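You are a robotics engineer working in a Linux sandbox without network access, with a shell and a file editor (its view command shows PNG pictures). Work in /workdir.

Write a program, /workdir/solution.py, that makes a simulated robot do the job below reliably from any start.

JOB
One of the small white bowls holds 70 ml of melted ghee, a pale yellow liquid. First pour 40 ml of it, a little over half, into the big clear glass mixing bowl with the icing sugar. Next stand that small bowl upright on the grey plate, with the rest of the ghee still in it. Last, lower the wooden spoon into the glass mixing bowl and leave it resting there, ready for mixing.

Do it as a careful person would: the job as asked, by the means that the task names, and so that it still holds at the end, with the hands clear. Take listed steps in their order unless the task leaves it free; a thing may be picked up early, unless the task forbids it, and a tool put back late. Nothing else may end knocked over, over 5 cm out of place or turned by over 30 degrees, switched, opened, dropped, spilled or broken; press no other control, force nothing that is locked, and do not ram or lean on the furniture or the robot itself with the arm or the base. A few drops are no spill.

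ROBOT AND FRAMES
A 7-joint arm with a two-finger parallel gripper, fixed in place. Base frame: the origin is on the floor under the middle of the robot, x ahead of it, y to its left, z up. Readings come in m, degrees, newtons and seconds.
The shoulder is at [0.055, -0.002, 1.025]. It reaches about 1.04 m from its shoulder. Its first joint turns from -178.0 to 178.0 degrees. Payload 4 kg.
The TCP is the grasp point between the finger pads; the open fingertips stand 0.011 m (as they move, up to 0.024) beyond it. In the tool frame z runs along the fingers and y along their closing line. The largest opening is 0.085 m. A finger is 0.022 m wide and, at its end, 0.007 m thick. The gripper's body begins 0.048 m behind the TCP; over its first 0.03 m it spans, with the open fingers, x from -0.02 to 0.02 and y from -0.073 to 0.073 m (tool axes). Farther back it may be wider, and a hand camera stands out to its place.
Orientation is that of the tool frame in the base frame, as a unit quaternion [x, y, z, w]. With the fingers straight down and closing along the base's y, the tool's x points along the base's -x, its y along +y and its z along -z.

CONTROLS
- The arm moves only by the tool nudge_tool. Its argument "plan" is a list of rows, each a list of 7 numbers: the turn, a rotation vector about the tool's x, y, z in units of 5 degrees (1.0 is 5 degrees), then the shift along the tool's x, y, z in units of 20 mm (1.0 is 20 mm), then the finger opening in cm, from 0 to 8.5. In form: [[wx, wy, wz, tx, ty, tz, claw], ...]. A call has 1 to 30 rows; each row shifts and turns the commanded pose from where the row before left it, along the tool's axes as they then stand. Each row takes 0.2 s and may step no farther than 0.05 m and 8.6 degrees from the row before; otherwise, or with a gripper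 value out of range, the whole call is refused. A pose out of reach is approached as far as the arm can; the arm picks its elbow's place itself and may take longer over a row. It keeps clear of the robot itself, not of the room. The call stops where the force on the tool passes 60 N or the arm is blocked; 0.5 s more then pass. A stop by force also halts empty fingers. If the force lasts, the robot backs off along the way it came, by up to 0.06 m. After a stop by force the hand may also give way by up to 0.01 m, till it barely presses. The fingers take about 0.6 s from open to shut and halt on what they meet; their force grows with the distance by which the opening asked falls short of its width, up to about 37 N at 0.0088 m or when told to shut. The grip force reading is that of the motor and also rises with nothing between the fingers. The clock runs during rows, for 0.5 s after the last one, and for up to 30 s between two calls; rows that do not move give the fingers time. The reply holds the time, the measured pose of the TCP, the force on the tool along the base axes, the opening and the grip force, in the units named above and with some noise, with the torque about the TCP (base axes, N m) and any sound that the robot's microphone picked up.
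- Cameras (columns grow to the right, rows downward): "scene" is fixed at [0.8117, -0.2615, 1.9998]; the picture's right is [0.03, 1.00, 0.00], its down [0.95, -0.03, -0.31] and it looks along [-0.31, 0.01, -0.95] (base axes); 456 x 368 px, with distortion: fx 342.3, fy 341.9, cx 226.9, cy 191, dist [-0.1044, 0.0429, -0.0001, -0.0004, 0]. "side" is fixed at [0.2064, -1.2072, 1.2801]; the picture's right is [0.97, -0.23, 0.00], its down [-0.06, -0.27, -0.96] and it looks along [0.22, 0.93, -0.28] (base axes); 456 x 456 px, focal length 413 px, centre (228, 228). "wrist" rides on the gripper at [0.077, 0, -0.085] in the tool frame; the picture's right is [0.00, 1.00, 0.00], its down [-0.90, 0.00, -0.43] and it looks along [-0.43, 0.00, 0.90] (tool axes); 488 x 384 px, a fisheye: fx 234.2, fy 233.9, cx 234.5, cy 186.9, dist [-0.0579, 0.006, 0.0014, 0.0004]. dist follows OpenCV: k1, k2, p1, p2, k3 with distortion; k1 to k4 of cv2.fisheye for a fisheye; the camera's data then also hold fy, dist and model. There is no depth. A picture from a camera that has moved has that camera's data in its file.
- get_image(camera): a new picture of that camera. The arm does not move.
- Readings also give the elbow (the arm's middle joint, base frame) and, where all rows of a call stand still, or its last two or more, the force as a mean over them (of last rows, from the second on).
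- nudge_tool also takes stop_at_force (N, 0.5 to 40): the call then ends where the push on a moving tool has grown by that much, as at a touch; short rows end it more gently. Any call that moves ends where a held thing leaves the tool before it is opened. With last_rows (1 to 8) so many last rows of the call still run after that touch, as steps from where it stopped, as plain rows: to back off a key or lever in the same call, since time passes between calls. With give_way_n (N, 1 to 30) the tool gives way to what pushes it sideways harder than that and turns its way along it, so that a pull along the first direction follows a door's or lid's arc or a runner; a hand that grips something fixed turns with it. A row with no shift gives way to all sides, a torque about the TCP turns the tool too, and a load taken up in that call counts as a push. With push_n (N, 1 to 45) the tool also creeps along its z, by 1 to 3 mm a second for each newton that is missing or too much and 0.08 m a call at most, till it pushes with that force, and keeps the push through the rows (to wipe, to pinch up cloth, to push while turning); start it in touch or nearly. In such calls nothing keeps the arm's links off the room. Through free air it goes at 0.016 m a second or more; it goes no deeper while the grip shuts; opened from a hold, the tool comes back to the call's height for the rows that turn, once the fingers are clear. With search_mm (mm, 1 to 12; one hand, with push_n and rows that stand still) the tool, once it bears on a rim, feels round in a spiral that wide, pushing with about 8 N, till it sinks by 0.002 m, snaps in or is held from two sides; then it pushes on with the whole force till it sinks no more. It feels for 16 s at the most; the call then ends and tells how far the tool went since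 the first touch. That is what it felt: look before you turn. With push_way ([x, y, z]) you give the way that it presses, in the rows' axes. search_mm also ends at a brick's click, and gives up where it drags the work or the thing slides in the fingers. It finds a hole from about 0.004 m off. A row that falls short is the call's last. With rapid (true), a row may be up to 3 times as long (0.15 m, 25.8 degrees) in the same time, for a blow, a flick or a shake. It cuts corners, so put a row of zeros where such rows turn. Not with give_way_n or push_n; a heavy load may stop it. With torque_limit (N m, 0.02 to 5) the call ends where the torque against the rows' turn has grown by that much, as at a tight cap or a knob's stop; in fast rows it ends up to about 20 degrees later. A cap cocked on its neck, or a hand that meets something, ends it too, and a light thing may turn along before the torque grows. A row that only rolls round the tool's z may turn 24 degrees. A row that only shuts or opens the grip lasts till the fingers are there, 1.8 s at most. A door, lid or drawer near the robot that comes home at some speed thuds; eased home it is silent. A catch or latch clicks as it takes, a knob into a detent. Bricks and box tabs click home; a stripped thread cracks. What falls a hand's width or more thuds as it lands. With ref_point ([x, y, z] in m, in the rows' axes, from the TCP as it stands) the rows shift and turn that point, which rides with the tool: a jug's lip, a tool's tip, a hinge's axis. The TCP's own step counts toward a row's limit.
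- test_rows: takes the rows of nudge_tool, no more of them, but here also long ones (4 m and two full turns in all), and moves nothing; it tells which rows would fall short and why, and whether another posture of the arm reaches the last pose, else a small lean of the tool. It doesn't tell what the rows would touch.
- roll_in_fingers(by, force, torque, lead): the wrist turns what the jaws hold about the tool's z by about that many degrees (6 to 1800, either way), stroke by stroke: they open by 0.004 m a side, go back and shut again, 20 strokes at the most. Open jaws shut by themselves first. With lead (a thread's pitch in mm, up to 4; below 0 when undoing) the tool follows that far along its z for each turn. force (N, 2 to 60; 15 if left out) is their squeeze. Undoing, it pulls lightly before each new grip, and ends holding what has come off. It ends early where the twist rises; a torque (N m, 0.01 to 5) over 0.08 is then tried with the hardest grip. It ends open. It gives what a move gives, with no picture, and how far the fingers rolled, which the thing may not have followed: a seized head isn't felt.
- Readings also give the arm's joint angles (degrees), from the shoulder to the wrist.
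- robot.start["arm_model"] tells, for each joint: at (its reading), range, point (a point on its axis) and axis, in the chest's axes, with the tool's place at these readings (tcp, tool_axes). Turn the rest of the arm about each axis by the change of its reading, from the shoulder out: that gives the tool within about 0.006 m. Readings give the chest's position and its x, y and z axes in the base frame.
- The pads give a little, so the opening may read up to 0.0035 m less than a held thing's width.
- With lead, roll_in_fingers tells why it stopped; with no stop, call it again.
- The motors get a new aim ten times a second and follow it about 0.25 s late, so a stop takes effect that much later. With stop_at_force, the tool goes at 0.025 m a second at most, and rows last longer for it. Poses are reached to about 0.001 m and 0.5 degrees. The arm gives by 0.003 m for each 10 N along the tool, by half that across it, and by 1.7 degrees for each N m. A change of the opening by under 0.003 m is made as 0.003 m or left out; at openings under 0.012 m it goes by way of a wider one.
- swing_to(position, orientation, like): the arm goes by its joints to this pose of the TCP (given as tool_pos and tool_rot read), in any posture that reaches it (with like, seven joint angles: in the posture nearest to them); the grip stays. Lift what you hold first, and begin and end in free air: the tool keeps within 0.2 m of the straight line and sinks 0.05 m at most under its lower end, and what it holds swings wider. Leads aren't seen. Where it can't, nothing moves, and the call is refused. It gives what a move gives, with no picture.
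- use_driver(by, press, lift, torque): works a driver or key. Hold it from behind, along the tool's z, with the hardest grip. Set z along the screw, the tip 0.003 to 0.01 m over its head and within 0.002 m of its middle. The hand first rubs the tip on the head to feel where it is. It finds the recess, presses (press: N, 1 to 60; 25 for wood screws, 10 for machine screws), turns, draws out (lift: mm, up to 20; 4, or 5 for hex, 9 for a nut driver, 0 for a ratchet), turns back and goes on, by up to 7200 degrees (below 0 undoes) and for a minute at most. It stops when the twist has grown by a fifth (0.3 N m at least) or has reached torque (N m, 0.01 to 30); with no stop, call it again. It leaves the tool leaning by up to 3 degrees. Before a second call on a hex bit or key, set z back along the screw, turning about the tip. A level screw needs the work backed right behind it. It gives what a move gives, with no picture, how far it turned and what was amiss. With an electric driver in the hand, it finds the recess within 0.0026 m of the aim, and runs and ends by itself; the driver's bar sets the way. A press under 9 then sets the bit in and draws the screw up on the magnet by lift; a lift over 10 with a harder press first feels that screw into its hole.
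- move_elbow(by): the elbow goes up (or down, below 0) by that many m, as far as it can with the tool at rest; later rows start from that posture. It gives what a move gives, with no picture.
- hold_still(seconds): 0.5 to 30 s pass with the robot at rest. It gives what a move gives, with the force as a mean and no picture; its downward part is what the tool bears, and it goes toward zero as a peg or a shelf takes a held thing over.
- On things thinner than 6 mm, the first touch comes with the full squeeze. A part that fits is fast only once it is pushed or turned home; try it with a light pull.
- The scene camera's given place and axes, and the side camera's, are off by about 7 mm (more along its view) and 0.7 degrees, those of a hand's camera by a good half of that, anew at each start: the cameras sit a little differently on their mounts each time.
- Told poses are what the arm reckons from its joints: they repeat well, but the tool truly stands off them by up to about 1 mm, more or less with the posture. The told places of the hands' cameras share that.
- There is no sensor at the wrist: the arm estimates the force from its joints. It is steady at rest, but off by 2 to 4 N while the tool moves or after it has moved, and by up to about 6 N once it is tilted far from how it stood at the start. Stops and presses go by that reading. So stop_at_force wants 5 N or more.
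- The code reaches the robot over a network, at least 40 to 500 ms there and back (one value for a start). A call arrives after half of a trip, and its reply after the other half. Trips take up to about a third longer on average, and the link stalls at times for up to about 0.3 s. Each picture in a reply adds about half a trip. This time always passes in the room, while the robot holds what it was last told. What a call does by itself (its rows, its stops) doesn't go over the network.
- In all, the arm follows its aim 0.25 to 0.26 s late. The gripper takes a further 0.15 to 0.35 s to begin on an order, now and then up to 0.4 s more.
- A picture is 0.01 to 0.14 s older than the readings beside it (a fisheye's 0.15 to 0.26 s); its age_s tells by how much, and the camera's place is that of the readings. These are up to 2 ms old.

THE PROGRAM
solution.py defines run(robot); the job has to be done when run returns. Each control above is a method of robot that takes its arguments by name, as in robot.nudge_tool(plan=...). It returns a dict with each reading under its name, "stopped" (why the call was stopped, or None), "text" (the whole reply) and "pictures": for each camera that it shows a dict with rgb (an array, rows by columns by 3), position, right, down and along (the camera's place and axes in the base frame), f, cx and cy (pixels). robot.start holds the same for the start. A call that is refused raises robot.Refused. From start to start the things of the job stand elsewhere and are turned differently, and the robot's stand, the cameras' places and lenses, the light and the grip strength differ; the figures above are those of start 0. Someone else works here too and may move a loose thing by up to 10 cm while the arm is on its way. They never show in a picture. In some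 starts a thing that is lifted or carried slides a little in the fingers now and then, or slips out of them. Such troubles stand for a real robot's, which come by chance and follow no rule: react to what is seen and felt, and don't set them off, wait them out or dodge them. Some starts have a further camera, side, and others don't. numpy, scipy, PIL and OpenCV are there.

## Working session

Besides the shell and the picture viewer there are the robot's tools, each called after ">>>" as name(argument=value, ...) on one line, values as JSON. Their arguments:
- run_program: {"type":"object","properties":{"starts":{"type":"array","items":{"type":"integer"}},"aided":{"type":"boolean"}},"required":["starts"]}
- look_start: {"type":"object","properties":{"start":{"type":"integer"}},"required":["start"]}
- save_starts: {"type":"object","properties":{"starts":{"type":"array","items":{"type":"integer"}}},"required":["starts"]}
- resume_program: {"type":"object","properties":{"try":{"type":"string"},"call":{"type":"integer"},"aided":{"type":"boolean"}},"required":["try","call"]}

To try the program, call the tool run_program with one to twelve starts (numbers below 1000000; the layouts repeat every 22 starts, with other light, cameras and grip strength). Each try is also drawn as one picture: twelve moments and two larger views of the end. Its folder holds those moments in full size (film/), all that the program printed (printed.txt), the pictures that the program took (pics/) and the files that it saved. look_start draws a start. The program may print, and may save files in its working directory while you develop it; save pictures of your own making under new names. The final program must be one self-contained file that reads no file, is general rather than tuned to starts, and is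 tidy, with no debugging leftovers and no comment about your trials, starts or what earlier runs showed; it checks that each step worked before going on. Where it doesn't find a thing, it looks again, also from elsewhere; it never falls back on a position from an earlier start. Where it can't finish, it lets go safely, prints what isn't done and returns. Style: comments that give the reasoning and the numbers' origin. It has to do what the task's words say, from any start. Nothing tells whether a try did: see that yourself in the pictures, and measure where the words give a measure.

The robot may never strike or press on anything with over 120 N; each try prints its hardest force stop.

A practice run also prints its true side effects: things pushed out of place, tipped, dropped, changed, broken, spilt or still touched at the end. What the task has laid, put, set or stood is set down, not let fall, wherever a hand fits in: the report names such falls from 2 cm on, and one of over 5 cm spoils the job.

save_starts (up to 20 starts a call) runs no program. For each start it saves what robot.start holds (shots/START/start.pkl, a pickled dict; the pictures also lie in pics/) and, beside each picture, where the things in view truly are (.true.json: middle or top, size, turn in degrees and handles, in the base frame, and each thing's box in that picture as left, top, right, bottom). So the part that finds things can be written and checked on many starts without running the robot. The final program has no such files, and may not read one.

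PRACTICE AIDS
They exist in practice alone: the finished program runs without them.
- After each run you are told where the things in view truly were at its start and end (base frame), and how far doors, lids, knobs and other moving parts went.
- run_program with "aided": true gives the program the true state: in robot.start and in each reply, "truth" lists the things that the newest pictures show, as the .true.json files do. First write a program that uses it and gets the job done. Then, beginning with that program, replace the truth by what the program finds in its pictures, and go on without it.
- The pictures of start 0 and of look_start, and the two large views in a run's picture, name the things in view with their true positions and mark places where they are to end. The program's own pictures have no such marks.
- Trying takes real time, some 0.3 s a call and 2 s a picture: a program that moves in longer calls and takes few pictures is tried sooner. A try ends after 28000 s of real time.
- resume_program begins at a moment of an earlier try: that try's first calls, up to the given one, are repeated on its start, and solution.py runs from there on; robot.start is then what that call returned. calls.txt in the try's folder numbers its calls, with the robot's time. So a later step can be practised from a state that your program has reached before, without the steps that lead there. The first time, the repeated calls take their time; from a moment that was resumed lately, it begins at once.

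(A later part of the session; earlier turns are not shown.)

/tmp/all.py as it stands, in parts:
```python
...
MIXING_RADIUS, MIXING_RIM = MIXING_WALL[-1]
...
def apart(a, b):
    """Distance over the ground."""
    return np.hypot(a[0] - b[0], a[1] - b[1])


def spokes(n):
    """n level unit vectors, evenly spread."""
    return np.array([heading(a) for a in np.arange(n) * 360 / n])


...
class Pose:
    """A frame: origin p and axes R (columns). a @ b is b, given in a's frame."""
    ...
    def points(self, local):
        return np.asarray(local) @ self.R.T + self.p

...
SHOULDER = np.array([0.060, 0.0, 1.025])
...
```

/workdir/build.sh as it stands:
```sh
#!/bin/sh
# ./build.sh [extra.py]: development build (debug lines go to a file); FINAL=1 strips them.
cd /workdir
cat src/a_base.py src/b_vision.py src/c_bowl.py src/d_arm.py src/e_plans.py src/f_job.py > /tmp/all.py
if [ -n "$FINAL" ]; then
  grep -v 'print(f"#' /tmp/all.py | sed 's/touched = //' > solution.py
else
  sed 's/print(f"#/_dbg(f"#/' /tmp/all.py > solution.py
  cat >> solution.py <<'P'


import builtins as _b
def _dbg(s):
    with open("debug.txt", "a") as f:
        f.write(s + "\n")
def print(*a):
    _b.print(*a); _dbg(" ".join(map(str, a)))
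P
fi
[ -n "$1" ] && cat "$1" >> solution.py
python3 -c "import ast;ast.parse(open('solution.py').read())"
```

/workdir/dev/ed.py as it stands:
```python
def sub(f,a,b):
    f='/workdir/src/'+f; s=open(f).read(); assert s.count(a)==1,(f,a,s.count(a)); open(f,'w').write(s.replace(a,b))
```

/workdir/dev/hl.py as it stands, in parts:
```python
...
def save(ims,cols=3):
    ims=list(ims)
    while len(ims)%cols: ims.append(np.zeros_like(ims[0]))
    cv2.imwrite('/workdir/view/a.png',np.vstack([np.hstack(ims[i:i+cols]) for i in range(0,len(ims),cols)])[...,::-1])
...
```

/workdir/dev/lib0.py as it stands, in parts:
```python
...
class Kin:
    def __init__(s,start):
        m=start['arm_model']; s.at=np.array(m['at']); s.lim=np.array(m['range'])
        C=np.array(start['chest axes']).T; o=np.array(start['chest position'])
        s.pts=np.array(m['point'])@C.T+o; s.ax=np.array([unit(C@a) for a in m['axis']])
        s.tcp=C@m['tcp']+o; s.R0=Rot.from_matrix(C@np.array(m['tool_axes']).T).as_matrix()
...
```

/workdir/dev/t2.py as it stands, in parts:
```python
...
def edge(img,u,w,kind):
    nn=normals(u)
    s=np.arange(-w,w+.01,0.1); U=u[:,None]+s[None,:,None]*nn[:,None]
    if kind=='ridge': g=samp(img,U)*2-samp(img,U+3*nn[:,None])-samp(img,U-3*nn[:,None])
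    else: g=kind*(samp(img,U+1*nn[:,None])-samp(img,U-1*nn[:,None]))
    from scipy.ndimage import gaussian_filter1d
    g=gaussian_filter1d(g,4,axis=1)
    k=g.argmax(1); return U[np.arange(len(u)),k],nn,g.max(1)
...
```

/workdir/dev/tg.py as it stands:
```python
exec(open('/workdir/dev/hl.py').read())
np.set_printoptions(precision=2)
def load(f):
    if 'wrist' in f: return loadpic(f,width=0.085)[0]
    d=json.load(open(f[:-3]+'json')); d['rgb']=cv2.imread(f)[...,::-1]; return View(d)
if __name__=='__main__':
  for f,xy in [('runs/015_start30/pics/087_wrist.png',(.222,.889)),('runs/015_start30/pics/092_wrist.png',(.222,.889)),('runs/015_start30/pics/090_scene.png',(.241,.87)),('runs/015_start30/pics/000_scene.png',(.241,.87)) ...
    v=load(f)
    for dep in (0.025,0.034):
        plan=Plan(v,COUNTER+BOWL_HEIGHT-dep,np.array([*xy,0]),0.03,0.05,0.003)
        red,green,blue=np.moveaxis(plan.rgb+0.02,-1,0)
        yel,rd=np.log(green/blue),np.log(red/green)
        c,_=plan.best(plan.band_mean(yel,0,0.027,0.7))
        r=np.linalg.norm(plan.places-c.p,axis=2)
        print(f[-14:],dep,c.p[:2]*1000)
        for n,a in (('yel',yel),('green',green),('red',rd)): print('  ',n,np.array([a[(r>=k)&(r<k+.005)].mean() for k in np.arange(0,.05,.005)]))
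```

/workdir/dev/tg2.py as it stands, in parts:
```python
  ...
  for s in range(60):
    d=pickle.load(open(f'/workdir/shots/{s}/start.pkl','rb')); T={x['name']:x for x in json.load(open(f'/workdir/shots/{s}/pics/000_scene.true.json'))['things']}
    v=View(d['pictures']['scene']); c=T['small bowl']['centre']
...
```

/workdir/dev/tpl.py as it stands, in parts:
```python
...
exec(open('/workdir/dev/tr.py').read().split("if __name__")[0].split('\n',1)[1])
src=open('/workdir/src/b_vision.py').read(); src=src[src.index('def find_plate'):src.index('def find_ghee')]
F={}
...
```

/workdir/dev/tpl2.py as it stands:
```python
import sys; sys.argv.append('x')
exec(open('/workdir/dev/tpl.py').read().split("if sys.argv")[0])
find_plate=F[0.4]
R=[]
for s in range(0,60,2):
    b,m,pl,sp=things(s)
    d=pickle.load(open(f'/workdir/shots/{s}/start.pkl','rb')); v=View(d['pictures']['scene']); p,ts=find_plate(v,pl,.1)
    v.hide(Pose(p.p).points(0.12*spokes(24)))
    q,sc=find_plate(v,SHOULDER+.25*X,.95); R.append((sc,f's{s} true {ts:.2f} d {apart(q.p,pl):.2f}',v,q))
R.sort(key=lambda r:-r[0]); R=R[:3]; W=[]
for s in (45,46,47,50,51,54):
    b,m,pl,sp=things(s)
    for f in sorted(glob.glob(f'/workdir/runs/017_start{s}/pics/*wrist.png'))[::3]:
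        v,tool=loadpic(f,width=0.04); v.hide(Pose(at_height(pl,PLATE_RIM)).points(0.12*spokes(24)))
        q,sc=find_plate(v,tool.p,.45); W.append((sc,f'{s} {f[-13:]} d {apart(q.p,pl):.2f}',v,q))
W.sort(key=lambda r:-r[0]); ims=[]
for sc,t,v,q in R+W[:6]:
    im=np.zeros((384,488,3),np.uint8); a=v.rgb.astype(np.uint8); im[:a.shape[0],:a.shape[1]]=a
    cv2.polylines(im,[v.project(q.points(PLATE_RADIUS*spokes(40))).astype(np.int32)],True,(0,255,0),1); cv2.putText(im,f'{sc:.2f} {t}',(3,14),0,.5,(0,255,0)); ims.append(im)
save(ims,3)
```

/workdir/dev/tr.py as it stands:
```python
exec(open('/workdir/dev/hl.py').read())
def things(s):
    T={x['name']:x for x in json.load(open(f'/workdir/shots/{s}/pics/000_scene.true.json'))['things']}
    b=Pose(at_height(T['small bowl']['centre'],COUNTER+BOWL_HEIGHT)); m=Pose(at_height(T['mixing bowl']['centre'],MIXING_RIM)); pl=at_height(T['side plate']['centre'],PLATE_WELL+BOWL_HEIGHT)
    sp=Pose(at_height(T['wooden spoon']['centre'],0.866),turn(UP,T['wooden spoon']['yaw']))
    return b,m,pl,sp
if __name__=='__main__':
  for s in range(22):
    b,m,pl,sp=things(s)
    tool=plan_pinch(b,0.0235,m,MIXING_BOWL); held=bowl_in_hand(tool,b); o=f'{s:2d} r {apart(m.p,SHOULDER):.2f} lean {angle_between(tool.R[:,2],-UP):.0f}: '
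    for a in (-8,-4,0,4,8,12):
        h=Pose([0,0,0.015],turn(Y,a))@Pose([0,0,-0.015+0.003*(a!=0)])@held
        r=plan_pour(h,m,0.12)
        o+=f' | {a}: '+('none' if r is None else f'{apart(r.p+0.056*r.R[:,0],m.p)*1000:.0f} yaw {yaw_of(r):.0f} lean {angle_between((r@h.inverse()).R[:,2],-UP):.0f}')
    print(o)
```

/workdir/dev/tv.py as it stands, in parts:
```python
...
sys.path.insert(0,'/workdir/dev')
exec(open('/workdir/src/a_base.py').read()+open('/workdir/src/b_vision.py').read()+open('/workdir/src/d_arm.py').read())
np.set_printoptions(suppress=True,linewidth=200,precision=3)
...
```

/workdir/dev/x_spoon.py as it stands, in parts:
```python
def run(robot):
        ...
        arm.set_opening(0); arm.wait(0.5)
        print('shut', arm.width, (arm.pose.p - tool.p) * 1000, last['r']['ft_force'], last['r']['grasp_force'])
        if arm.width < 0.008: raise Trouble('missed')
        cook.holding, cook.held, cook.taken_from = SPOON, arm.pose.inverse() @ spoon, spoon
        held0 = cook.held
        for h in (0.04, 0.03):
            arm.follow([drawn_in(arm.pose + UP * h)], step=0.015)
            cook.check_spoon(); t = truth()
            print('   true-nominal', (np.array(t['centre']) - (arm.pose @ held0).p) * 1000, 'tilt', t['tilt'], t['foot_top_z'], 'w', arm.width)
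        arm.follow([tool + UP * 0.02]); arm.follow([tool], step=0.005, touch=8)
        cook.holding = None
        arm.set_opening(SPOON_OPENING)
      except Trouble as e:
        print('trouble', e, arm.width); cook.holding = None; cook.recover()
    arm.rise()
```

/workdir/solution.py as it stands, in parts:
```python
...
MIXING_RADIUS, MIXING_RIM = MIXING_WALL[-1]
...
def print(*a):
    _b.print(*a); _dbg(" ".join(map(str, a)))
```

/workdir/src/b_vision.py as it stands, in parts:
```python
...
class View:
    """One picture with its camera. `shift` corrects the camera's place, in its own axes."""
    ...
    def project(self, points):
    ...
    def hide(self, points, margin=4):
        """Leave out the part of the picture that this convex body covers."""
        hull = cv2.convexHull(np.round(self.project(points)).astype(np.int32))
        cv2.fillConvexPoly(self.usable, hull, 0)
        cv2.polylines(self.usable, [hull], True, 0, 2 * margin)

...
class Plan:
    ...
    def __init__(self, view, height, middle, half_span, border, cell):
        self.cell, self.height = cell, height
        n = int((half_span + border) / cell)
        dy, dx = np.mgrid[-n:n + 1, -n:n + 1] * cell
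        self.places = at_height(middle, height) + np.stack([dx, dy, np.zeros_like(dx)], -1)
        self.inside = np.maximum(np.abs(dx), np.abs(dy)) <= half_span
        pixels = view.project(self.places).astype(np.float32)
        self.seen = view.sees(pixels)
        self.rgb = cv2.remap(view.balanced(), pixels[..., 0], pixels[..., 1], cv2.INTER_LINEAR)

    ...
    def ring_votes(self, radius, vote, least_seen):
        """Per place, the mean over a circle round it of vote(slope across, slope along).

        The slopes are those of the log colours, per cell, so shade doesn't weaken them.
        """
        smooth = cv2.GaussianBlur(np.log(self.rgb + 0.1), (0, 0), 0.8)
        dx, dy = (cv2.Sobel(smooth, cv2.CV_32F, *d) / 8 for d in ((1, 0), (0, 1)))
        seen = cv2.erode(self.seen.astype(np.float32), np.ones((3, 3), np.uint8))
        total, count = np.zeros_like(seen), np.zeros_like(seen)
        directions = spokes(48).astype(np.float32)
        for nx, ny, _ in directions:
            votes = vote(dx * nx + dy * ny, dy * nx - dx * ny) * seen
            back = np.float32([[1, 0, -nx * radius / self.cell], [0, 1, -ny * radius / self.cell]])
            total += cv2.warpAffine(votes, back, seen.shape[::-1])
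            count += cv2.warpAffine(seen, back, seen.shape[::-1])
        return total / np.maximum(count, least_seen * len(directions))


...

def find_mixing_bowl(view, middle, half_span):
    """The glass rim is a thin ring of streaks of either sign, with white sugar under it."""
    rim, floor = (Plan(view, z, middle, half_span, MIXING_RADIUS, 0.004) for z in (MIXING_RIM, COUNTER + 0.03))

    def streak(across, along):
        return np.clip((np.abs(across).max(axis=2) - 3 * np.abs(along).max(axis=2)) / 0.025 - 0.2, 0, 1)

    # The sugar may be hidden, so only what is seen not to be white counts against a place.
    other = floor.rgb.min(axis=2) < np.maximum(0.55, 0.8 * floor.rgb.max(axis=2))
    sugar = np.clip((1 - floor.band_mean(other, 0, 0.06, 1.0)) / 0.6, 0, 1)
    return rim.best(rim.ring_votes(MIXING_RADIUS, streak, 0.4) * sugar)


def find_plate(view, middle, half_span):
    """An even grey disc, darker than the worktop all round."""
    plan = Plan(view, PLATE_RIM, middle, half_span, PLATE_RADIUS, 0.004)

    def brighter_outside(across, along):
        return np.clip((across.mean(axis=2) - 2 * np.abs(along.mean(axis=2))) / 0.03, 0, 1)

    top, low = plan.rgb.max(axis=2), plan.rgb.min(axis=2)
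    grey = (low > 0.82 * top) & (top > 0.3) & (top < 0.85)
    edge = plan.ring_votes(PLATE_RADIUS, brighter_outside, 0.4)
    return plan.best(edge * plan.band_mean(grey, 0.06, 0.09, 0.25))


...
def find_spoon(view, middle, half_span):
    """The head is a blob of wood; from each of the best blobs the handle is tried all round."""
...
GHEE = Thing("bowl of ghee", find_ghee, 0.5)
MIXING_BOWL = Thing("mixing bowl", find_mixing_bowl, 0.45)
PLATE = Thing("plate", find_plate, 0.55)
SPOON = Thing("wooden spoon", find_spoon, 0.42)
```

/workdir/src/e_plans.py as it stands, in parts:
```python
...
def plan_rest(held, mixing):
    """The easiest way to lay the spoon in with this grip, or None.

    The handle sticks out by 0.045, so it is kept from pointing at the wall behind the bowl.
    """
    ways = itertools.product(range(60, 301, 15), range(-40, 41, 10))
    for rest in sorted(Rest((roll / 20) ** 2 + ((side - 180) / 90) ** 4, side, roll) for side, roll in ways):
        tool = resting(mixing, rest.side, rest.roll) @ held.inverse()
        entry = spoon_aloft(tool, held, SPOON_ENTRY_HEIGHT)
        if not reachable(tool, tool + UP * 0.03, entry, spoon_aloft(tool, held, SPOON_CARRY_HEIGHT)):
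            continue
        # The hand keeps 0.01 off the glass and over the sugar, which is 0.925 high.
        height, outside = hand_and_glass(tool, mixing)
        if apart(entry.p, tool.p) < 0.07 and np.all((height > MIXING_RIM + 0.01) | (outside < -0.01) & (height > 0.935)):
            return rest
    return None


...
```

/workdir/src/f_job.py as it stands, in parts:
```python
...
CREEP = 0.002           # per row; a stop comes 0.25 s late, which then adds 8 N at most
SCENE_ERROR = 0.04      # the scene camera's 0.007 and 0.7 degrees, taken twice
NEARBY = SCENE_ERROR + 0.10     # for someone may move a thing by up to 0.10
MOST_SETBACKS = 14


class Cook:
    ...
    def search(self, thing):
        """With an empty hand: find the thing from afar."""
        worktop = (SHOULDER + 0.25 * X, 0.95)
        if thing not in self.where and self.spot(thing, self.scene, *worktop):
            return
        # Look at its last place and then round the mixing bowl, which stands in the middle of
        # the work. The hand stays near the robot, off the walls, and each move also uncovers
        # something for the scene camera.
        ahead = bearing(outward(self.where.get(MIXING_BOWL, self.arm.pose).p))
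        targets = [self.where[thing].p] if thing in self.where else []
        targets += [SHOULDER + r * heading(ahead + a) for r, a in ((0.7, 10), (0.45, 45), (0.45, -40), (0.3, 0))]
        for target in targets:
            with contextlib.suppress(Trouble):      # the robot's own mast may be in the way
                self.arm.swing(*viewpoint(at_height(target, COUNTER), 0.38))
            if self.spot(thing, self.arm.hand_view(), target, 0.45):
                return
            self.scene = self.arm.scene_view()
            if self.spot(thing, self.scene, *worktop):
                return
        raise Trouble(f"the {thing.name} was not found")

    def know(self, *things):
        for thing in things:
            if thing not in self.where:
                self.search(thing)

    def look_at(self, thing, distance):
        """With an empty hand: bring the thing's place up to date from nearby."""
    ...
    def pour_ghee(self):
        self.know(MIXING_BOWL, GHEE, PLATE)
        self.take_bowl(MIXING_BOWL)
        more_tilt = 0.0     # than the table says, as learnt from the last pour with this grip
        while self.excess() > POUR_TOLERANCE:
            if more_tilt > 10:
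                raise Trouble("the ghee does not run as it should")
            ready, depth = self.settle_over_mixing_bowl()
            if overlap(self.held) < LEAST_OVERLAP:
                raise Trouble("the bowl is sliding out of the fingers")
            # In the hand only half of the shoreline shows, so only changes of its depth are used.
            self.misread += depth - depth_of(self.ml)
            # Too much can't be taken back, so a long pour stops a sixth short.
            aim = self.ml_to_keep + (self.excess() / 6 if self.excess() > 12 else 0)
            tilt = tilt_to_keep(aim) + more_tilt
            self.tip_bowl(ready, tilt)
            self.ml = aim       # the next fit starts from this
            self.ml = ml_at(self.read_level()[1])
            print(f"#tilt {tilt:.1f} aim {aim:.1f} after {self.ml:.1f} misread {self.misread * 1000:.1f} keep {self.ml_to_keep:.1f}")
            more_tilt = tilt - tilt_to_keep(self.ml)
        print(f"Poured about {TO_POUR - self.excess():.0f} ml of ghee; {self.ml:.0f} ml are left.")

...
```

View /workdir/view/a.png

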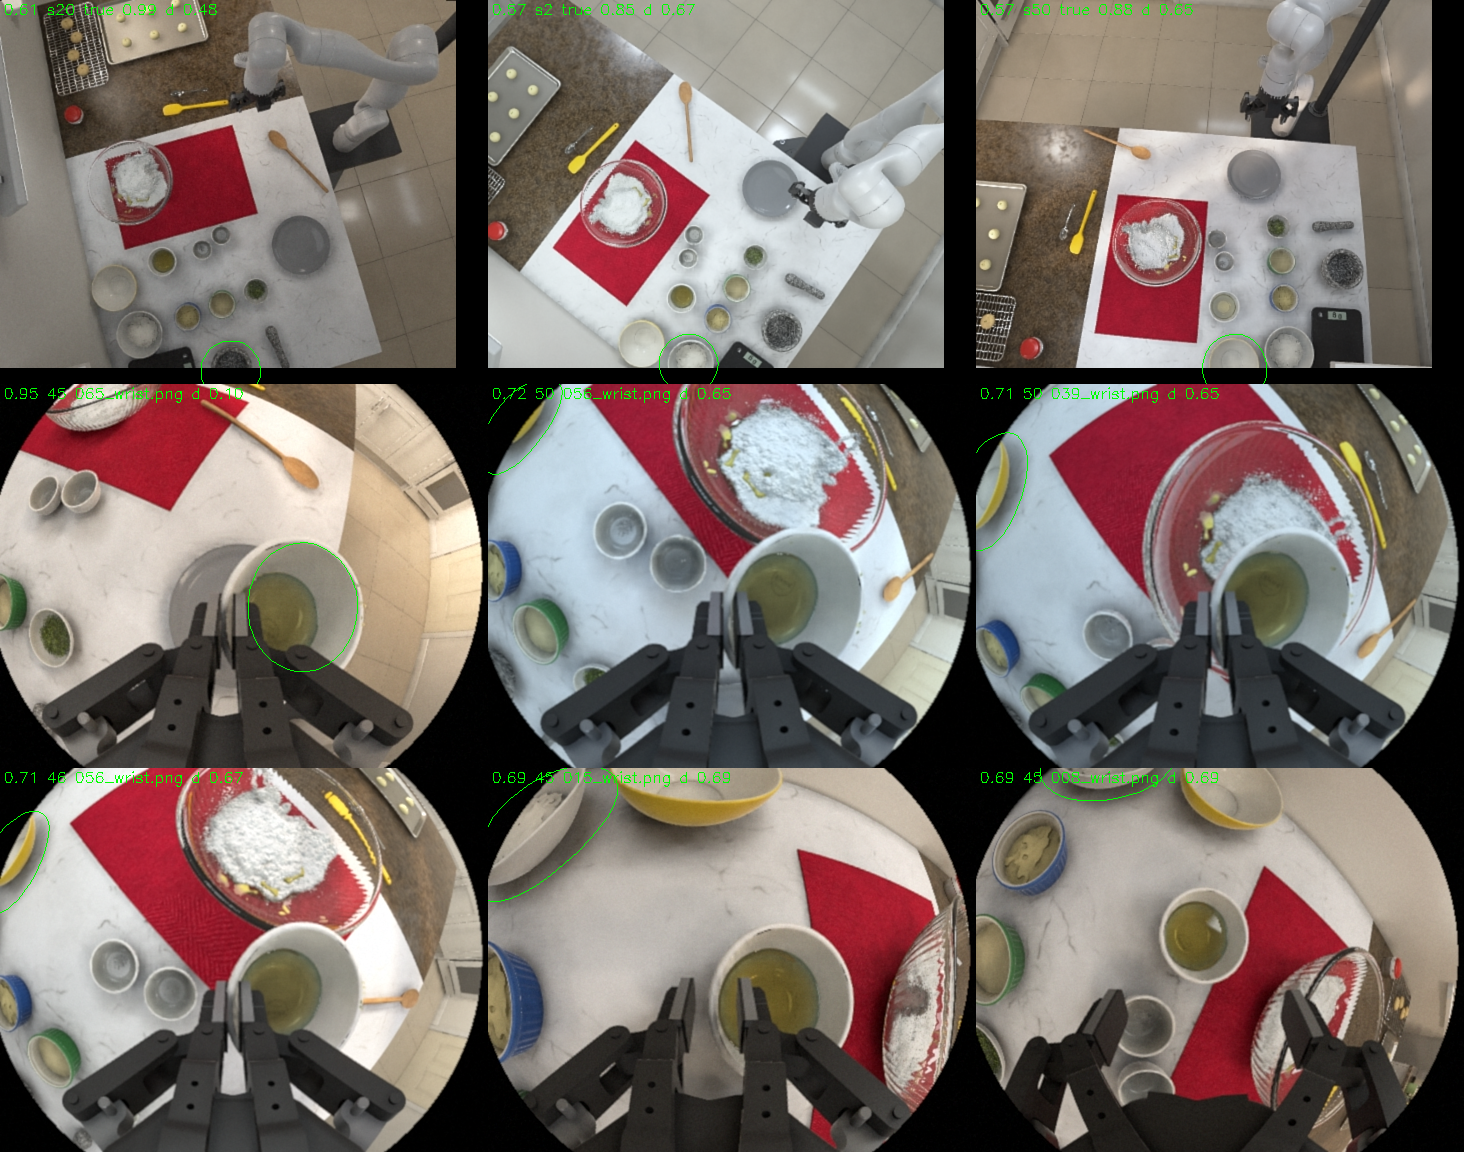

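```bash
cd /workdir; python - <<'EOF'
exec(open('/workdir/dev/ed.py').read())
sub('b_vision.py','''    """An even grey disc, darker than the worktop all round."""
''','''    """An even grey disc, darker than the worktop all round.

    Near its last place a short arc will do, as the hand hides the rest. Elsewhere that
    might be any bowl at the picture's edge.
    """
''')
sub('b_vision.py','brighter_outside, 0.4)','brighter_outside, 0.3 if half_span <= NEARBY else 0.8)')
sub('f_job.py','''SCENE_ERROR = 0.04      # the scene camera's 0.007 and 0.7 degrees, taken twice
NEARBY = SCENE_ERROR + 0.10     # for someone may move a thing by up to 0.10
''','')
sub('b_vision.py','''pictures

def sample''','''pictures

SCENE_ERROR = 0.04              # the scene camera's 0.007 and 0.7 degrees, taken twice
NEARBY = SCENE_ERROR + 0.10     # for someone may move a thing by up to 0.10


def sample''')
sub('f_job.py','''        self.know(MIXING_BOWL, GHEE, PLATE)
''','''        self.know(MIXING_BOWL, GHEE)
        self.look_at(PLATE, 0.3)        # now, for later the bowl in the hand hides most of it
''')
EOF
python dev/tv.py si | awk '{print $1,$3,$4,$5,"|",$(NF-3),$(NF-2),$(NF-1)}' | paste - - - ; sed -i "s/^find_plate=F\[0.4\]/exec(src)/; s/find_plate(v,pl,.1)/find_plate(v,pl,.1)/" dev/tpl2.py; sed -i 's/^save(ims,3)/print([(round(r[0],2),r[1]) for r in R+W[:8]])/' dev/tpl2.py; python dev/tpl2.py
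cat > dev/tmix.py <<'EOF'
exec(open('/workdir/dev/tg.py').read().split("if __name__")[0])
exec(open('/workdir/dev/tr.py').read().split("if __name__")[0].split('\n',1)[1])
R=[];S=[];TR=[];TS=[]
for s in range(0,60,2):
    b,m,pl,sp=things(s)
    d=pickle.load(open(f'/workdir/shots/{s}/start.pkl','rb')); v=View(d['pictures']['scene']); p,ts=find_mixing_bowl(v,m.p,.1); TR.append(ts)
    v.hide(Pose(p.p).points(0.15*spokes(24)))
    R.append(find_mixing_bowl(v,SHOULDER+.25*X,.95)[1])
    v=View(d['pictures']['scene']); p,ts=find_spoon(v,sp.p,.1); TS.append(ts)
    v.hide(sp.points([[x,y,0] for x in (-.19,.19) for y in (-.06,.06)])); S.append(find_spoon(v,SHOULDER+.25*X,.95)[1])
print('mix false',np.sort(R)[-5:],'true',np.sort(TR)[:5],'spoon false',np.sort(S)[-5:],'true',np.sort(TS)[:8])
EOF
python dev/tmix.py
```

```text
0 0.83 e 37 | 0.74 e 21	1 0.99 e 21 | 0.91 e 5	2 0.85 e 16 | 0.79 e 7
3 0.93 e 19 | 1.00 e 9	4 0.95 e 2 | 0.82 e 5	5 0.98 e 8 | 0.99 e 15
6 0.99 e 14 | 0.98 e 21	7 0.89 e 13 | 0.74 e 24	8 0.82 e 12 | 0.95 e 15
9 0.86 e 25 | 0.88 e 12	10 0.78 e 33 | 0.99 e 25	11 0.99 e 11 | 0.87 e 16
12 0.68 e 5 | 0.98 e 23	13 0.92 e 5 | 0.43 e 476	14 0.98 e 3 | 0.74 e 15
15 0.76 e 14 | 0.98 e 15	16 0.91 e 12 | 0.99 e 12	17 0.78 e 21 | 0.49 e 10
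18 0.96 e 11 | 0.95 e 8	19 0.88 e 13 | 0.98 e 5	20 0.99 e 2 | 0.88 e 9
21 0.72 e 4 | 0.88 e 2	22 0.87 e 14 | 0.77 e 2	23 0.92 e 13 | 0.77 e 24
24 0.94 e 8 | 0.40 e 602	25 0.90 e 14 | 0.74 e 14	26 0.73 e 22 | 0.72 e 9
27 1.00 e 9 | 0.97 e 17	28 0.99 e 8 | 0.96 e 12	29 0.78 e 5 | 0.83 e 23
[(0.51, 's40 true 0.98 d 0.68'), (0.48, 's58 true 0.95 d 0.67'), (0.45, 's34 true 0.84 d 0.75'), (0.6, '45 039_wrist.png d 0.55'), (0.53, '45 056_wrist.png d 0.52'), (0.51, '46 039_wrist.png d 0.44'), (0.51, '46 056_wrist.png d 0.29'), (0.5, '45 023_wrist.png d 0.53'), (0.48, '51 023_wrist.png d 0.66'), (0.48, '45 065_wrist.png d 0.10'), (0.44, '51 057_wrist.png d 0.64')]
mix false [0.52 0.53 0.54 0.56 0.59] true [0.6  0.61 0.61 0.66 0.67] spoon false [0.2  0.21 0.21 0.21 0.3 ] true [0.44 0.45 0.48 0.49 0.53 0.53 0.53 0.54]
```

>>> save_starts(starts=[60,61,62,63,64,65,66,67,68,69,70,71,72,73,74,75,76,77,78,79])

```text
shots/60: start.pkl, pics/000_scene.true.json, pics/000_wrist.true.json, pics/000_side.true.json
shots/61: start.pkl, pics/000_scene.true.json, pics/000_wrist.true.json, pics/000_side.true.json
shots/62: start.pkl, pics/000_scene.true.json, pics/000_wrist.true.json, pics/000_side.true.json
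shots/63: start.pkl, pics/000_scene.true.json, pics/000_wrist.true.json, pics/000_side.true.json
shots/64: start.pkl, pics/000_scene.true.json, pics/000_wrist.true.json, pics/000_side.true.json
shots/65: start.pkl, pics/000_scene.true.json, pics/000_wrist.true.json, pics/000_side.true.json
shots/66: start.pkl, pics/000_scene.true.json, pics/000_wrist.true.json, pics/000_side.true.json
shots/67: start.pkl, pics/000_scene.true.json, pics/000_wrist.true.json, pics/000_side.true.json
shots/68: start.pkl, pics/000_scene.true.json, pics/000_wrist.true.json, pics/000_side.true.json
shots/69: start.pkl, pics/000_scene.true.json, pics/000_wrist.true.json, pics/000_side.true.json
shots/70: start.pkl, pics/000_scene.true.json, pics/000_wrist.true.json, pics/000_side.true.json
shots/71: start.pkl, pics/000_scene.true.json, pics/000_wrist.true.json, pics/000_side.true.json
shots/72: start.pkl, pics/000_scene.true.json, pics/000_wrist.true.json, pics/000_side.true.json
shots/73: start.pkl, pics/000_scene.true.json, pics/000_wrist.true.json, pics/000_side.true.json
shots/74: start.pkl, pics/000_scene.true.json, pics/000_wrist.true.json, pics/000_side.true.json
shots/75: start.pkl, pics/000_scene.true.json, pics/000_wrist.true.json, pics/000_side.true.json
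shots/76: start.pkl, pics/000_scene.true.json, pics/000_wrist.true.json, pics/000_side.true.json
shots/77: start.pkl, pics/000_scene.true.json, pics/000_wrist.true.json, pics/000_side.true.json
shots/78: start.pkl, pics/000_scene.true.json, pics/000_wrist.true.json, pics/000_side.true.json
shots/79: start.pkl, pics/000_scene.true.json, pics/000_wrist.true.json, pics/000_side.true.json
```

>>> save_starts(starts=[80,81,82,83,84,85,86,87,88,89,90,91,92,93,94,95,96,97,98,99])

```text
shots/80: start.pkl, pics/000_scene.true.json, pics/000_wrist.true.json, pics/000_side.true.json
shots/81: start.pkl, pics/000_scene.true.json, pics/000_wrist.true.json, pics/000_side.true.json
shots/82: start.pkl, pics/000_scene.true.json, pics/000_wrist.true.json, pics/000_side.true.json
shots/83: start.pkl, pics/000_scene.true.json, pics/000_wrist.true.json, pics/000_side.true.json
shots/84: start.pkl, pics/000_scene.true.json, pics/000_wrist.true.json, pics/000_side.true.json
shots/85: start.pkl, pics/000_scene.true.json, pics/000_wrist.true.json, pics/000_side.true.json
shots/86: start.pkl, pics/000_scene.true.json, pics/000_wrist.true.json, pics/000_side.true.json
shots/87: start.pkl, pics/000_scene.true.json, pics/000_wrist.true.json, pics/000_side.true.json
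shots/88: start.pkl, pics/000_scene.true.json, pics/000_wrist.true.json, pics/000_side.true.json
shots/89: start.pkl, pics/000_scene.true.json, pics/000_wrist.true.json, pics/000_side.true.json
shots/90: start.pkl, pics/000_scene.true.json, pics/000_wrist.true.json, pics/000_side.true.json
shots/91: start.pkl, pics/000_scene.true.json, pics/000_wrist.true.json, pics/000_side.true.json
shots/92: start.pkl, pics/000_scene.true.json, pics/000_wrist.true.json, pics/000_side.true.json
shots/93: start.pkl, pics/000_scene.true.json, pics/000_wrist.true.json, pics/000_side.true.json
shots/94: start.pkl, pics/000_scene.true.json, pics/000_wrist.true.json, pics/000_side.true.json
shots/95: start.pkl, pics/000_scene.true.json, pics/000_wrist.true.json, pics/000_side.true.json
shots/96: start.pkl, pics/000_scene.true.json, pics/000_wrist.true.json, pics/000_side.true.json
shots/97: start.pkl, pics/000_scene.true.json, pics/000_wrist.true.json, pics/000_side.true.json
shots/98: start.pkl, pics/000_scene.true.json, pics/000_wrist.true.json, pics/000_side.true.json
shots/99: start.pkl, pics/000_scene.true.json, pics/000_wrist.true.json, pics/000_side.true.json
```

```bash
cd /workdir; cat > dev/tmix2.py <<'EOF'
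exec(open('/workdir/dev/tg.py').read().split("if __name__")[0])
exec(open('/workdir/dev/tr.py').read().split("if __name__")[0].split('\n',1)[1])
src=open('/workdir/src/b_vision.py').read(); src=src[src.index('def find_mixing_bowl'):src.index('def find_plate')]
ls=sys.argv[1]; exec(src.replace('streak, 0.4',f'streak, {ls}'))
R=[]
for s in range(100):
    b,m,pl,sp=things(s)
    d=pickle.load(open(f'/workdir/shots/{s}/start.pkl','rb')); v=View(d['pictures']['scene']); p,ts=find_mixing_bowl(v,m.p,.05)
    v.hide(Pose(p.p).points(0.15*spokes(24)))
    q,fs=find_mixing_bowl(v,SHOULDER+.25*X,.95); R.append((ts-fs,ts,fs,s,v,q))
R.sort(key=lambda r:r[0]); print(ls,[(r[3],round(r[1],2),round(r[2],2)) for r in R[:8]],'true min',np.sort([r[1] for r in R])[:5],'false max',np.sort([r[2] for r in R])[-5:])
R.sort(key=lambda r:-r[2]); ims=[]
for _,ts,fs,s,v,q in R[:6]:
    im=np.zeros((384,488,3),np.uint8); a=v.rgb.astype(np.uint8); im[:a.shape[0],:a.shape[1]]=a
    cv2.polylines(im,[v.project(q.points(MIXING_RADIUS*spokes(40))).astype(np.int32)],True,(0,255,0),1); cv2.putText(im,f'{s} false {fs:.2f} true {ts:.2f}',(3,14),0,.5,(0,255,0)); ims.append(im)
if ls=='0.4': save(ims,3)
EOF
python dev/tmix2.py 0.4 & python dev/tmix2.py 0.8; wait
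```

```text
0.8 [(27, 0.5, 0.29), (5, 0.56, 0.31), (4, 0.61, 0.35), (20, 0.6, 0.32), (42, 0.61, 0.33), (66, 0.74, 0.45), (44, 0.72, 0.41), (49, 0.66, 0.34)] true min [0.5  0.56 0.6  0.61 0.61] false max [0.39 0.4  0.41 0.44 0.45]
0.4 [(5, 0.56, 0.44), (20, 0.6, 0.43), (27, 0.5, 0.31), (4, 0.61, 0.39), (42, 0.61, 0.39), (95, 0.62, 0.39), (36, 0.72, 0.49), (24, 0.79, 0.56)] true min [0.5  0.56 0.6  0.61 0.61] false max [0.53 0.54 0.54 0.56 0.59]
```

View /workdir/view/a.png

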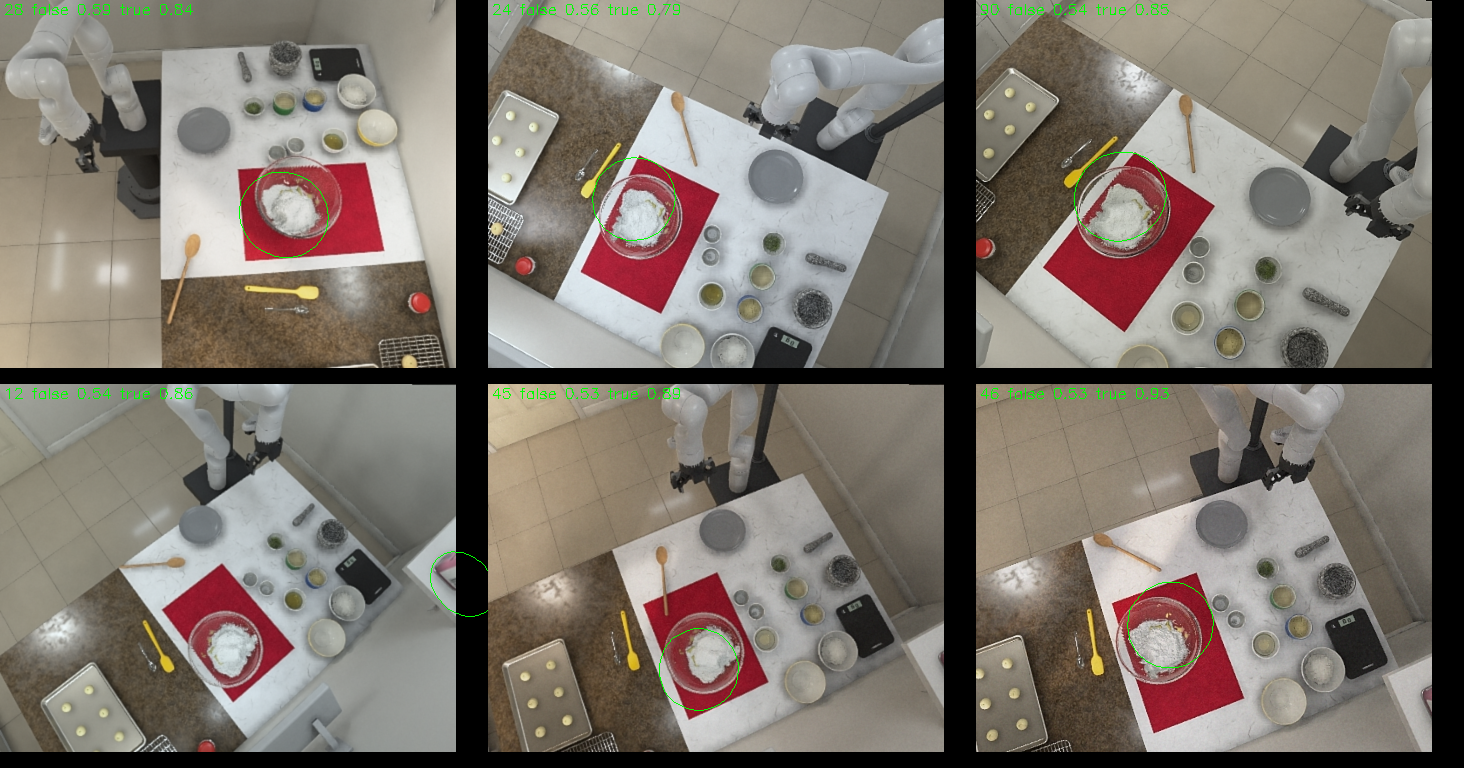

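```bash
cd /workdir; python - <<'EOF'
exec(open('/workdir/dev/ed.py').read())
sub('b_vision.py','''    """An even grey disc, darker than the worktop all round.

    Near its last place a short arc will do, as the hand hides the rest. Elsewhere that
    might be any bowl at the picture's edge.
    """
''','''    """An even grey disc, darker than the worktop all round."""
''')
sub('b_vision.py','brighter_outside, 0.3 if half_span <= NEARBY else 0.8)','brighter_outside, 0.3)')
sub('b_vision.py','''        The slopes are those of the log colours, per cell, so shade doesn't weaken them.
        """
''','''        The slopes are those of the log colours, per cell, so shade doesn't weaken them.
        Near a thing's last place the share `least_seen` of its circle will do, as the hand
        hides the rest; in a wide search that might be any bowl at the picture's edge.
        """
        least_seen = least_seen if self.half_span <= NEARBY else 0.8
''')
sub('b_vision.py','self.cell, self.height = cell, height','self.cell, self.half_span = cell, half_span')
EOF
grep -n "\.height" src/*.py; cat > dev/tv2.py <<'EOF'
exec(open('/workdir/dev/tr.py').read().split("if __name__")[0])
for s in range(int(sys.argv[1]),100,2):
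    b,m,pl,sp=things(s); v=View(pickle.load(open(f'/workdir/shots/{s}/start.pkl','rb'))['pictures']['scene'])
    for th,t,x in ((GHEE,b.p,(70,)),(MIXING_BOWL,m.p,()),(PLATE,pl,()),(SPOON,sp.p,())):
        p,sc=th.find(v,SHOULDER+.25*X,.95,*x); e=apart(p.p,t)
        if sc<th.sure or e>0.038: print(s,th.name,'%.2f e %.0f'%(sc,e*1000),'FALSE' if sc>=th.sure else 'not found')
EOF
python dev/tv2.py 0 > /tmp/a.txt & python dev/tv2.py 1 > /tmp/b.txt; wait; sort -n /tmp/a.txt /tmp/b.txt
```

```text
0 bowl of ghee 0.18 e 303 not found
3 wooden spoon 0.33 e 13 not found
15 bowl of ghee 0.16 e 713 not found
16 bowl of ghee 0.19 e 307 not found
21 bowl of ghee 0.17 e 500 not found
27 wooden spoon 0.33 e 20 not found
29 bowl of ghee 0.20 e 205 not found
37 bowl of ghee 0.58 e 41 FALSE
43 plate 0.43 e 476 not found
45 bowl of ghee 0.16 e 717 not found
46 bowl of ghee 0.16 e 708 not found
47 plate 0.49 e 10 not found
47 wooden spoon 0.23 e 6 not found
50 bowl of ghee 0.17 e 182 not found
54 plate 0.40 e 602 not found
64 bowl of ghee 0.22 e 187 not found
69 plate 0.79 e 40 FALSE
69 wooden spoon 0.66 e 41 FALSE
73 bowl of ghee 0.14 e 1148 not found
73 wooden spoon 0.39 e 21 not found
76 wooden spoon 0.28 e 25 not found
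78 plate 0.47 e 7 not found
85 wooden spoon 0.41 e 17 not found
90 bowl of ghee 0.29 e 146 not found
91 plate 0.52 e 24 not found
```

```bash
cd /workdir; FINAL=1 ./build.sh; wc solution.py; awk 'length>118{print FILENAME":"FNR": "length}' solution.py; python -m pyflakes solution.py 2>&1 | head; python - <<'EOF'
import ast,re
src=open('/workdir/solution.py').read(); t=ast.parse(src)
names=set()
for n in ast.walk(t):
    if isinstance(n,(ast.FunctionDef,ast.ClassDef)): names.add(n.name)
    if isinstance(n,ast.Name) and isinstance(n.ctx,ast.Store): names.add(n.id)
    if isinstance(n,ast.Attribute) and isinstance(n.ctx,ast.Store): names.add(n.attr)
print([n for n in sorted(names) if len(re.findall(r'\b'+n+r'\b',src))<2])
for f in ast.walk(t):
    if isinstance(f,ast.FunctionDef):
        used={n.id for n in ast.walk(f) if isinstance(n,ast.Name) and isinstance(n.ctx,ast.Load)}
        st={n.id for n in ast.walk(f) if isinstance(n,ast.Name) and isinstance(n.ctx,ast.Store)}|{a.arg for a in f.args.args}
        u=st-used-{'_','self'}
        if u: print(f.name,u)
EOF
grep -n -i "start\b\|trial\|earlier\|run[s ]" solution.py | grep "#\|\"\"\"" ; sed -n '/^class Cook/,/def examine_bowl/p' solution.py
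```

```text
 1346  8145 65514 solution.py
solution.py:877: 121
python3.13: No module named pyflakes
['__add__', '__matmul__']
259:    """Draw trials, keep the best, and draw again round those; once for each merit function."""
261:    trials = random.normal(size=(3 * count, len(spread)))       # in units of the spread
494:        """The trial with its `free` numbers changed, so that the line lies on its edge."""
531:# From robot.start["arm_model"]: the links from shoulder to elbow, wrist and TCP.
840:    # 0.0015 into it, they press with about 3 N. The handle runs through their last 0.008.
934:        self.scene = View(robot.start["pictures"]["scene"])     # the newest scene picture
class Cook:
    """The three steps. Each can be begun again after `recover`."""

    def __init__(self, robot):
        self.arm = Arm(robot)
        self.scene = View(robot.start["pictures"]["scene"])     # the newest scene picture
        self.where = {}         # per thing, the pose in which it was last seen
        self.holding = None     # the thing in the hand,
        self.held = None        # its pose in the tool frame
        self.taken_from = None  # and its pose before it was lifted
        self.ml = 70.0          # ghee in the small bowl as last read; at first, as the job says
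        self.ml_to_keep = None
        self.misread = 0.0      # how much too deep the ghee looks with the present grip

    # -- finding things

    def spot(self, thing, view, middle, half_span):
        content = (self.ml,) if thing == GHEE else ()
        pose, score = thing.find(view, middle, half_span, *content)
        if score >= thing.sure:
            self.where[thing] = pose
        return score >= thing.sure

    def search(self, thing):
        """With an empty hand: find the thing from afar."""
        worktop = (SHOULDER + 0.25 * X, 0.95)
        if thing not in self.where and self.spot(thing, self.scene, *worktop):
            return
        # Look at its last place and then round the mixing bowl, which stands in the middle of
        # the work. The hand stays near the robot, off the walls, and each move also uncovers
        # something for the scene camera.
        ahead = bearing(outward(self.where.get(MIXING_BOWL, self.arm.pose).p))
        targets = [self.where[thing].p] if thing in self.where else []
        targets += [SHOULDER + r * heading(ahead + a) for r, a in ((0.7, 10), (0.45, 45), (0.45, -40), (0.3, 0))]
        for target in targets:
            with contextlib.suppress(Trouble):      # the robot's own mast may be in the way
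                self.arm.swing(*viewpoint(at_height(target, COUNTER), 0.38))
            if self.spot(thing, self.arm.hand_view(), target, 0.45):
                return
            self.scene = self.arm.scene_view()
            if self.spot(thing, self.scene, *worktop):
                return
        raise Trouble(f"the {thing.name} was not found")

    def know(self, *things):
        for thing in things:
            if thing not in self.where:
                self.search(thing)

    def look_at(self, thing, distance):
        """With an empty hand: bring the thing's place up to date from nearby."""
        self.know(thing)
        for _ in range(2):
            self.arm.swing(*viewpoint(self.where[thing].p, distance))
            view = self.arm.hand_view()
            if self.spot(thing, view, self.where[thing].p, NEARBY):
                return view
            self.search(thing)
        raise Trouble(f"the {thing.name} can't be made out from nearby")

    def glimpse(self, thing, view):
        """With a full hand: look for the thing near its last place, if need be from above."""
        before = self.where[thing]
        if self.spot(thing, view, before.p, NEARBY):
            return True
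        found = self.spot(thing, self.arm.scene_view(), before.p, NEARBY)
        if apart(self.where[thing].p, before.p) < SCENE_ERROR:
            self.where[thing] = before
        return found

    def confirm(self, thing, view):
        if not self.glimpse(thing, view):
            del self.where[thing]
            raise Trouble(f"the {thing.name} is not where it was")

    # -- the small bowl

    def see_standing_bowl(self, view, expected):
        fit = fit_bowl(view, expected, depth_of(self.ml), expected, STANDING)
        if fit.score < BOWL_SURE:
            raise Trouble("the bowl of ghee does not stand where it should")
        return fit.pose

    def examine_bowl(self):
```

```bash
cd /workdir; python - <<'EOF'
exec(open('/workdir/dev/ed.py').read())
import re,glob,pickle,numpy as np,json
sub('f_job.py','''        self.know(MIXING_BOWL, GHEE)
        self.look_at(PLATE, 0.3)        # now, for later the bowl in the hand hides most of it
''','''        self.know(MIXING_BOWL)
        for thing in (PLATE, MIXING_BOWL):      # now, for later the bowl in the hand hides much of them
            self.look_at(thing, 0.3)
''')
sub('f_job.py','''    def know(self, *things):
        for thing in things:
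            if thing not in self.where:
                self.search(thing)
''','''    def know(self, thing):
        if thing not in self.where:
            self.search(thing)
''')
sub('f_job.py','MOST_SETBACKS = 14\n','MOST_SETBACKS = 14      # each slip or moved thing costs one\n')
sub('e_plans.py','''        if apart(entry.p, tool.p) < 0.07 and np.all((height > MIXING_RIM + 0.01) | (outside < -0.01) & (height > 0.935)):
''','''        clear = (height > MIXING_RIM + 0.01) | (outside < -0.01) & (height > 0.935)
        if apart(entry.p, tool.p) < 0.07 and clear.all():
''')
for f in glob.glob('/workdir/src/*.py'):
    s=open(f).read(); s=s.replace('trials','guesses').replace('Trials','Guesses').replace('trial','guess'); open(f,'w').write(s)
C=[];Z=[]
for s in range(100):
    d=pickle.load(open(f'/workdir/shots/{s}/start.pkl','rb')); C.append(d['chest position'])
    T={x['name']:x for x in json.load(open(f'/workdir/shots/{s}/pics/000_scene.true.json'))['things']}
    Z.append([*T['small bowl']['foot_top_z'],*T['mixing bowl']['foot_top_z'],*T['side plate']['size'],*T['wooden spoon']['size']])
print(np.ptp(C,axis=0),np.ptp(Z,axis=0), list(d['pictures']))
EOF
FINAL=1 ./build.sh; awk 'length>119{print FILENAME":"FNR": "length}' solution.py; grep -n "guess" solution.py | head -40; ./build.sh
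```

```text
[0.0004 0.0006 0.0004] [0. 0. 0. 0. 0. 0. 0. 0. 0. 0.] ['scene', 'wrist', 'side']
252:def nudged(expected, pivot, guesses):
254:    turns = Rotation.from_rotvec(np.radians(guesses[:, 3:6]) @ pivot.R.T).as_matrix()
255:    return pivot.p + guesses[:, :3] @ pivot.R.T + turns @ (expected.p - pivot.p), turns @ expected.R
258:def best_guess(merits, spread, count):
259:    """Draw guesses, keep the best, and draw again round those; once for each merit function."""
261:    guesses = random.normal(size=(3 * count, len(spread)))       # in units of the spread
264:        order = np.argsort(0.004 * (guesses ** 2).sum(axis=1) - merit(guesses * spread))
265:        best = guesses[order[:count // 30]]
268:        guesses = np.vstack([best, drawn + random.multivariate_normal(0 * best[0], scatter, len(drawn))])
368:        def merit(guesses):
369:            return self.scores(*nudged(expected, pivot, guesses), least_seen)
371:        best = best_guess([merit] * 5, np.array(spread), 300)[None]
419:    A guess v has seven numbers: a shift and a turn of the expected pose, in the axes of
494:        """The guess with its `free` numbers changed, so that the line lies on its edge."""
502:        def guess(u):
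508:            off = ((view.project(points(guess(u)[None])[0]) - found) * outward).sum(axis=1)
511:        return guess(least_squares(misfit, v[free] / spread[free], loss="cauchy", f_scale=0.6).x)
514:    v = best_guess([lambda guesses, width=width: shares_matched(guesses, width).sum(axis=0)
```

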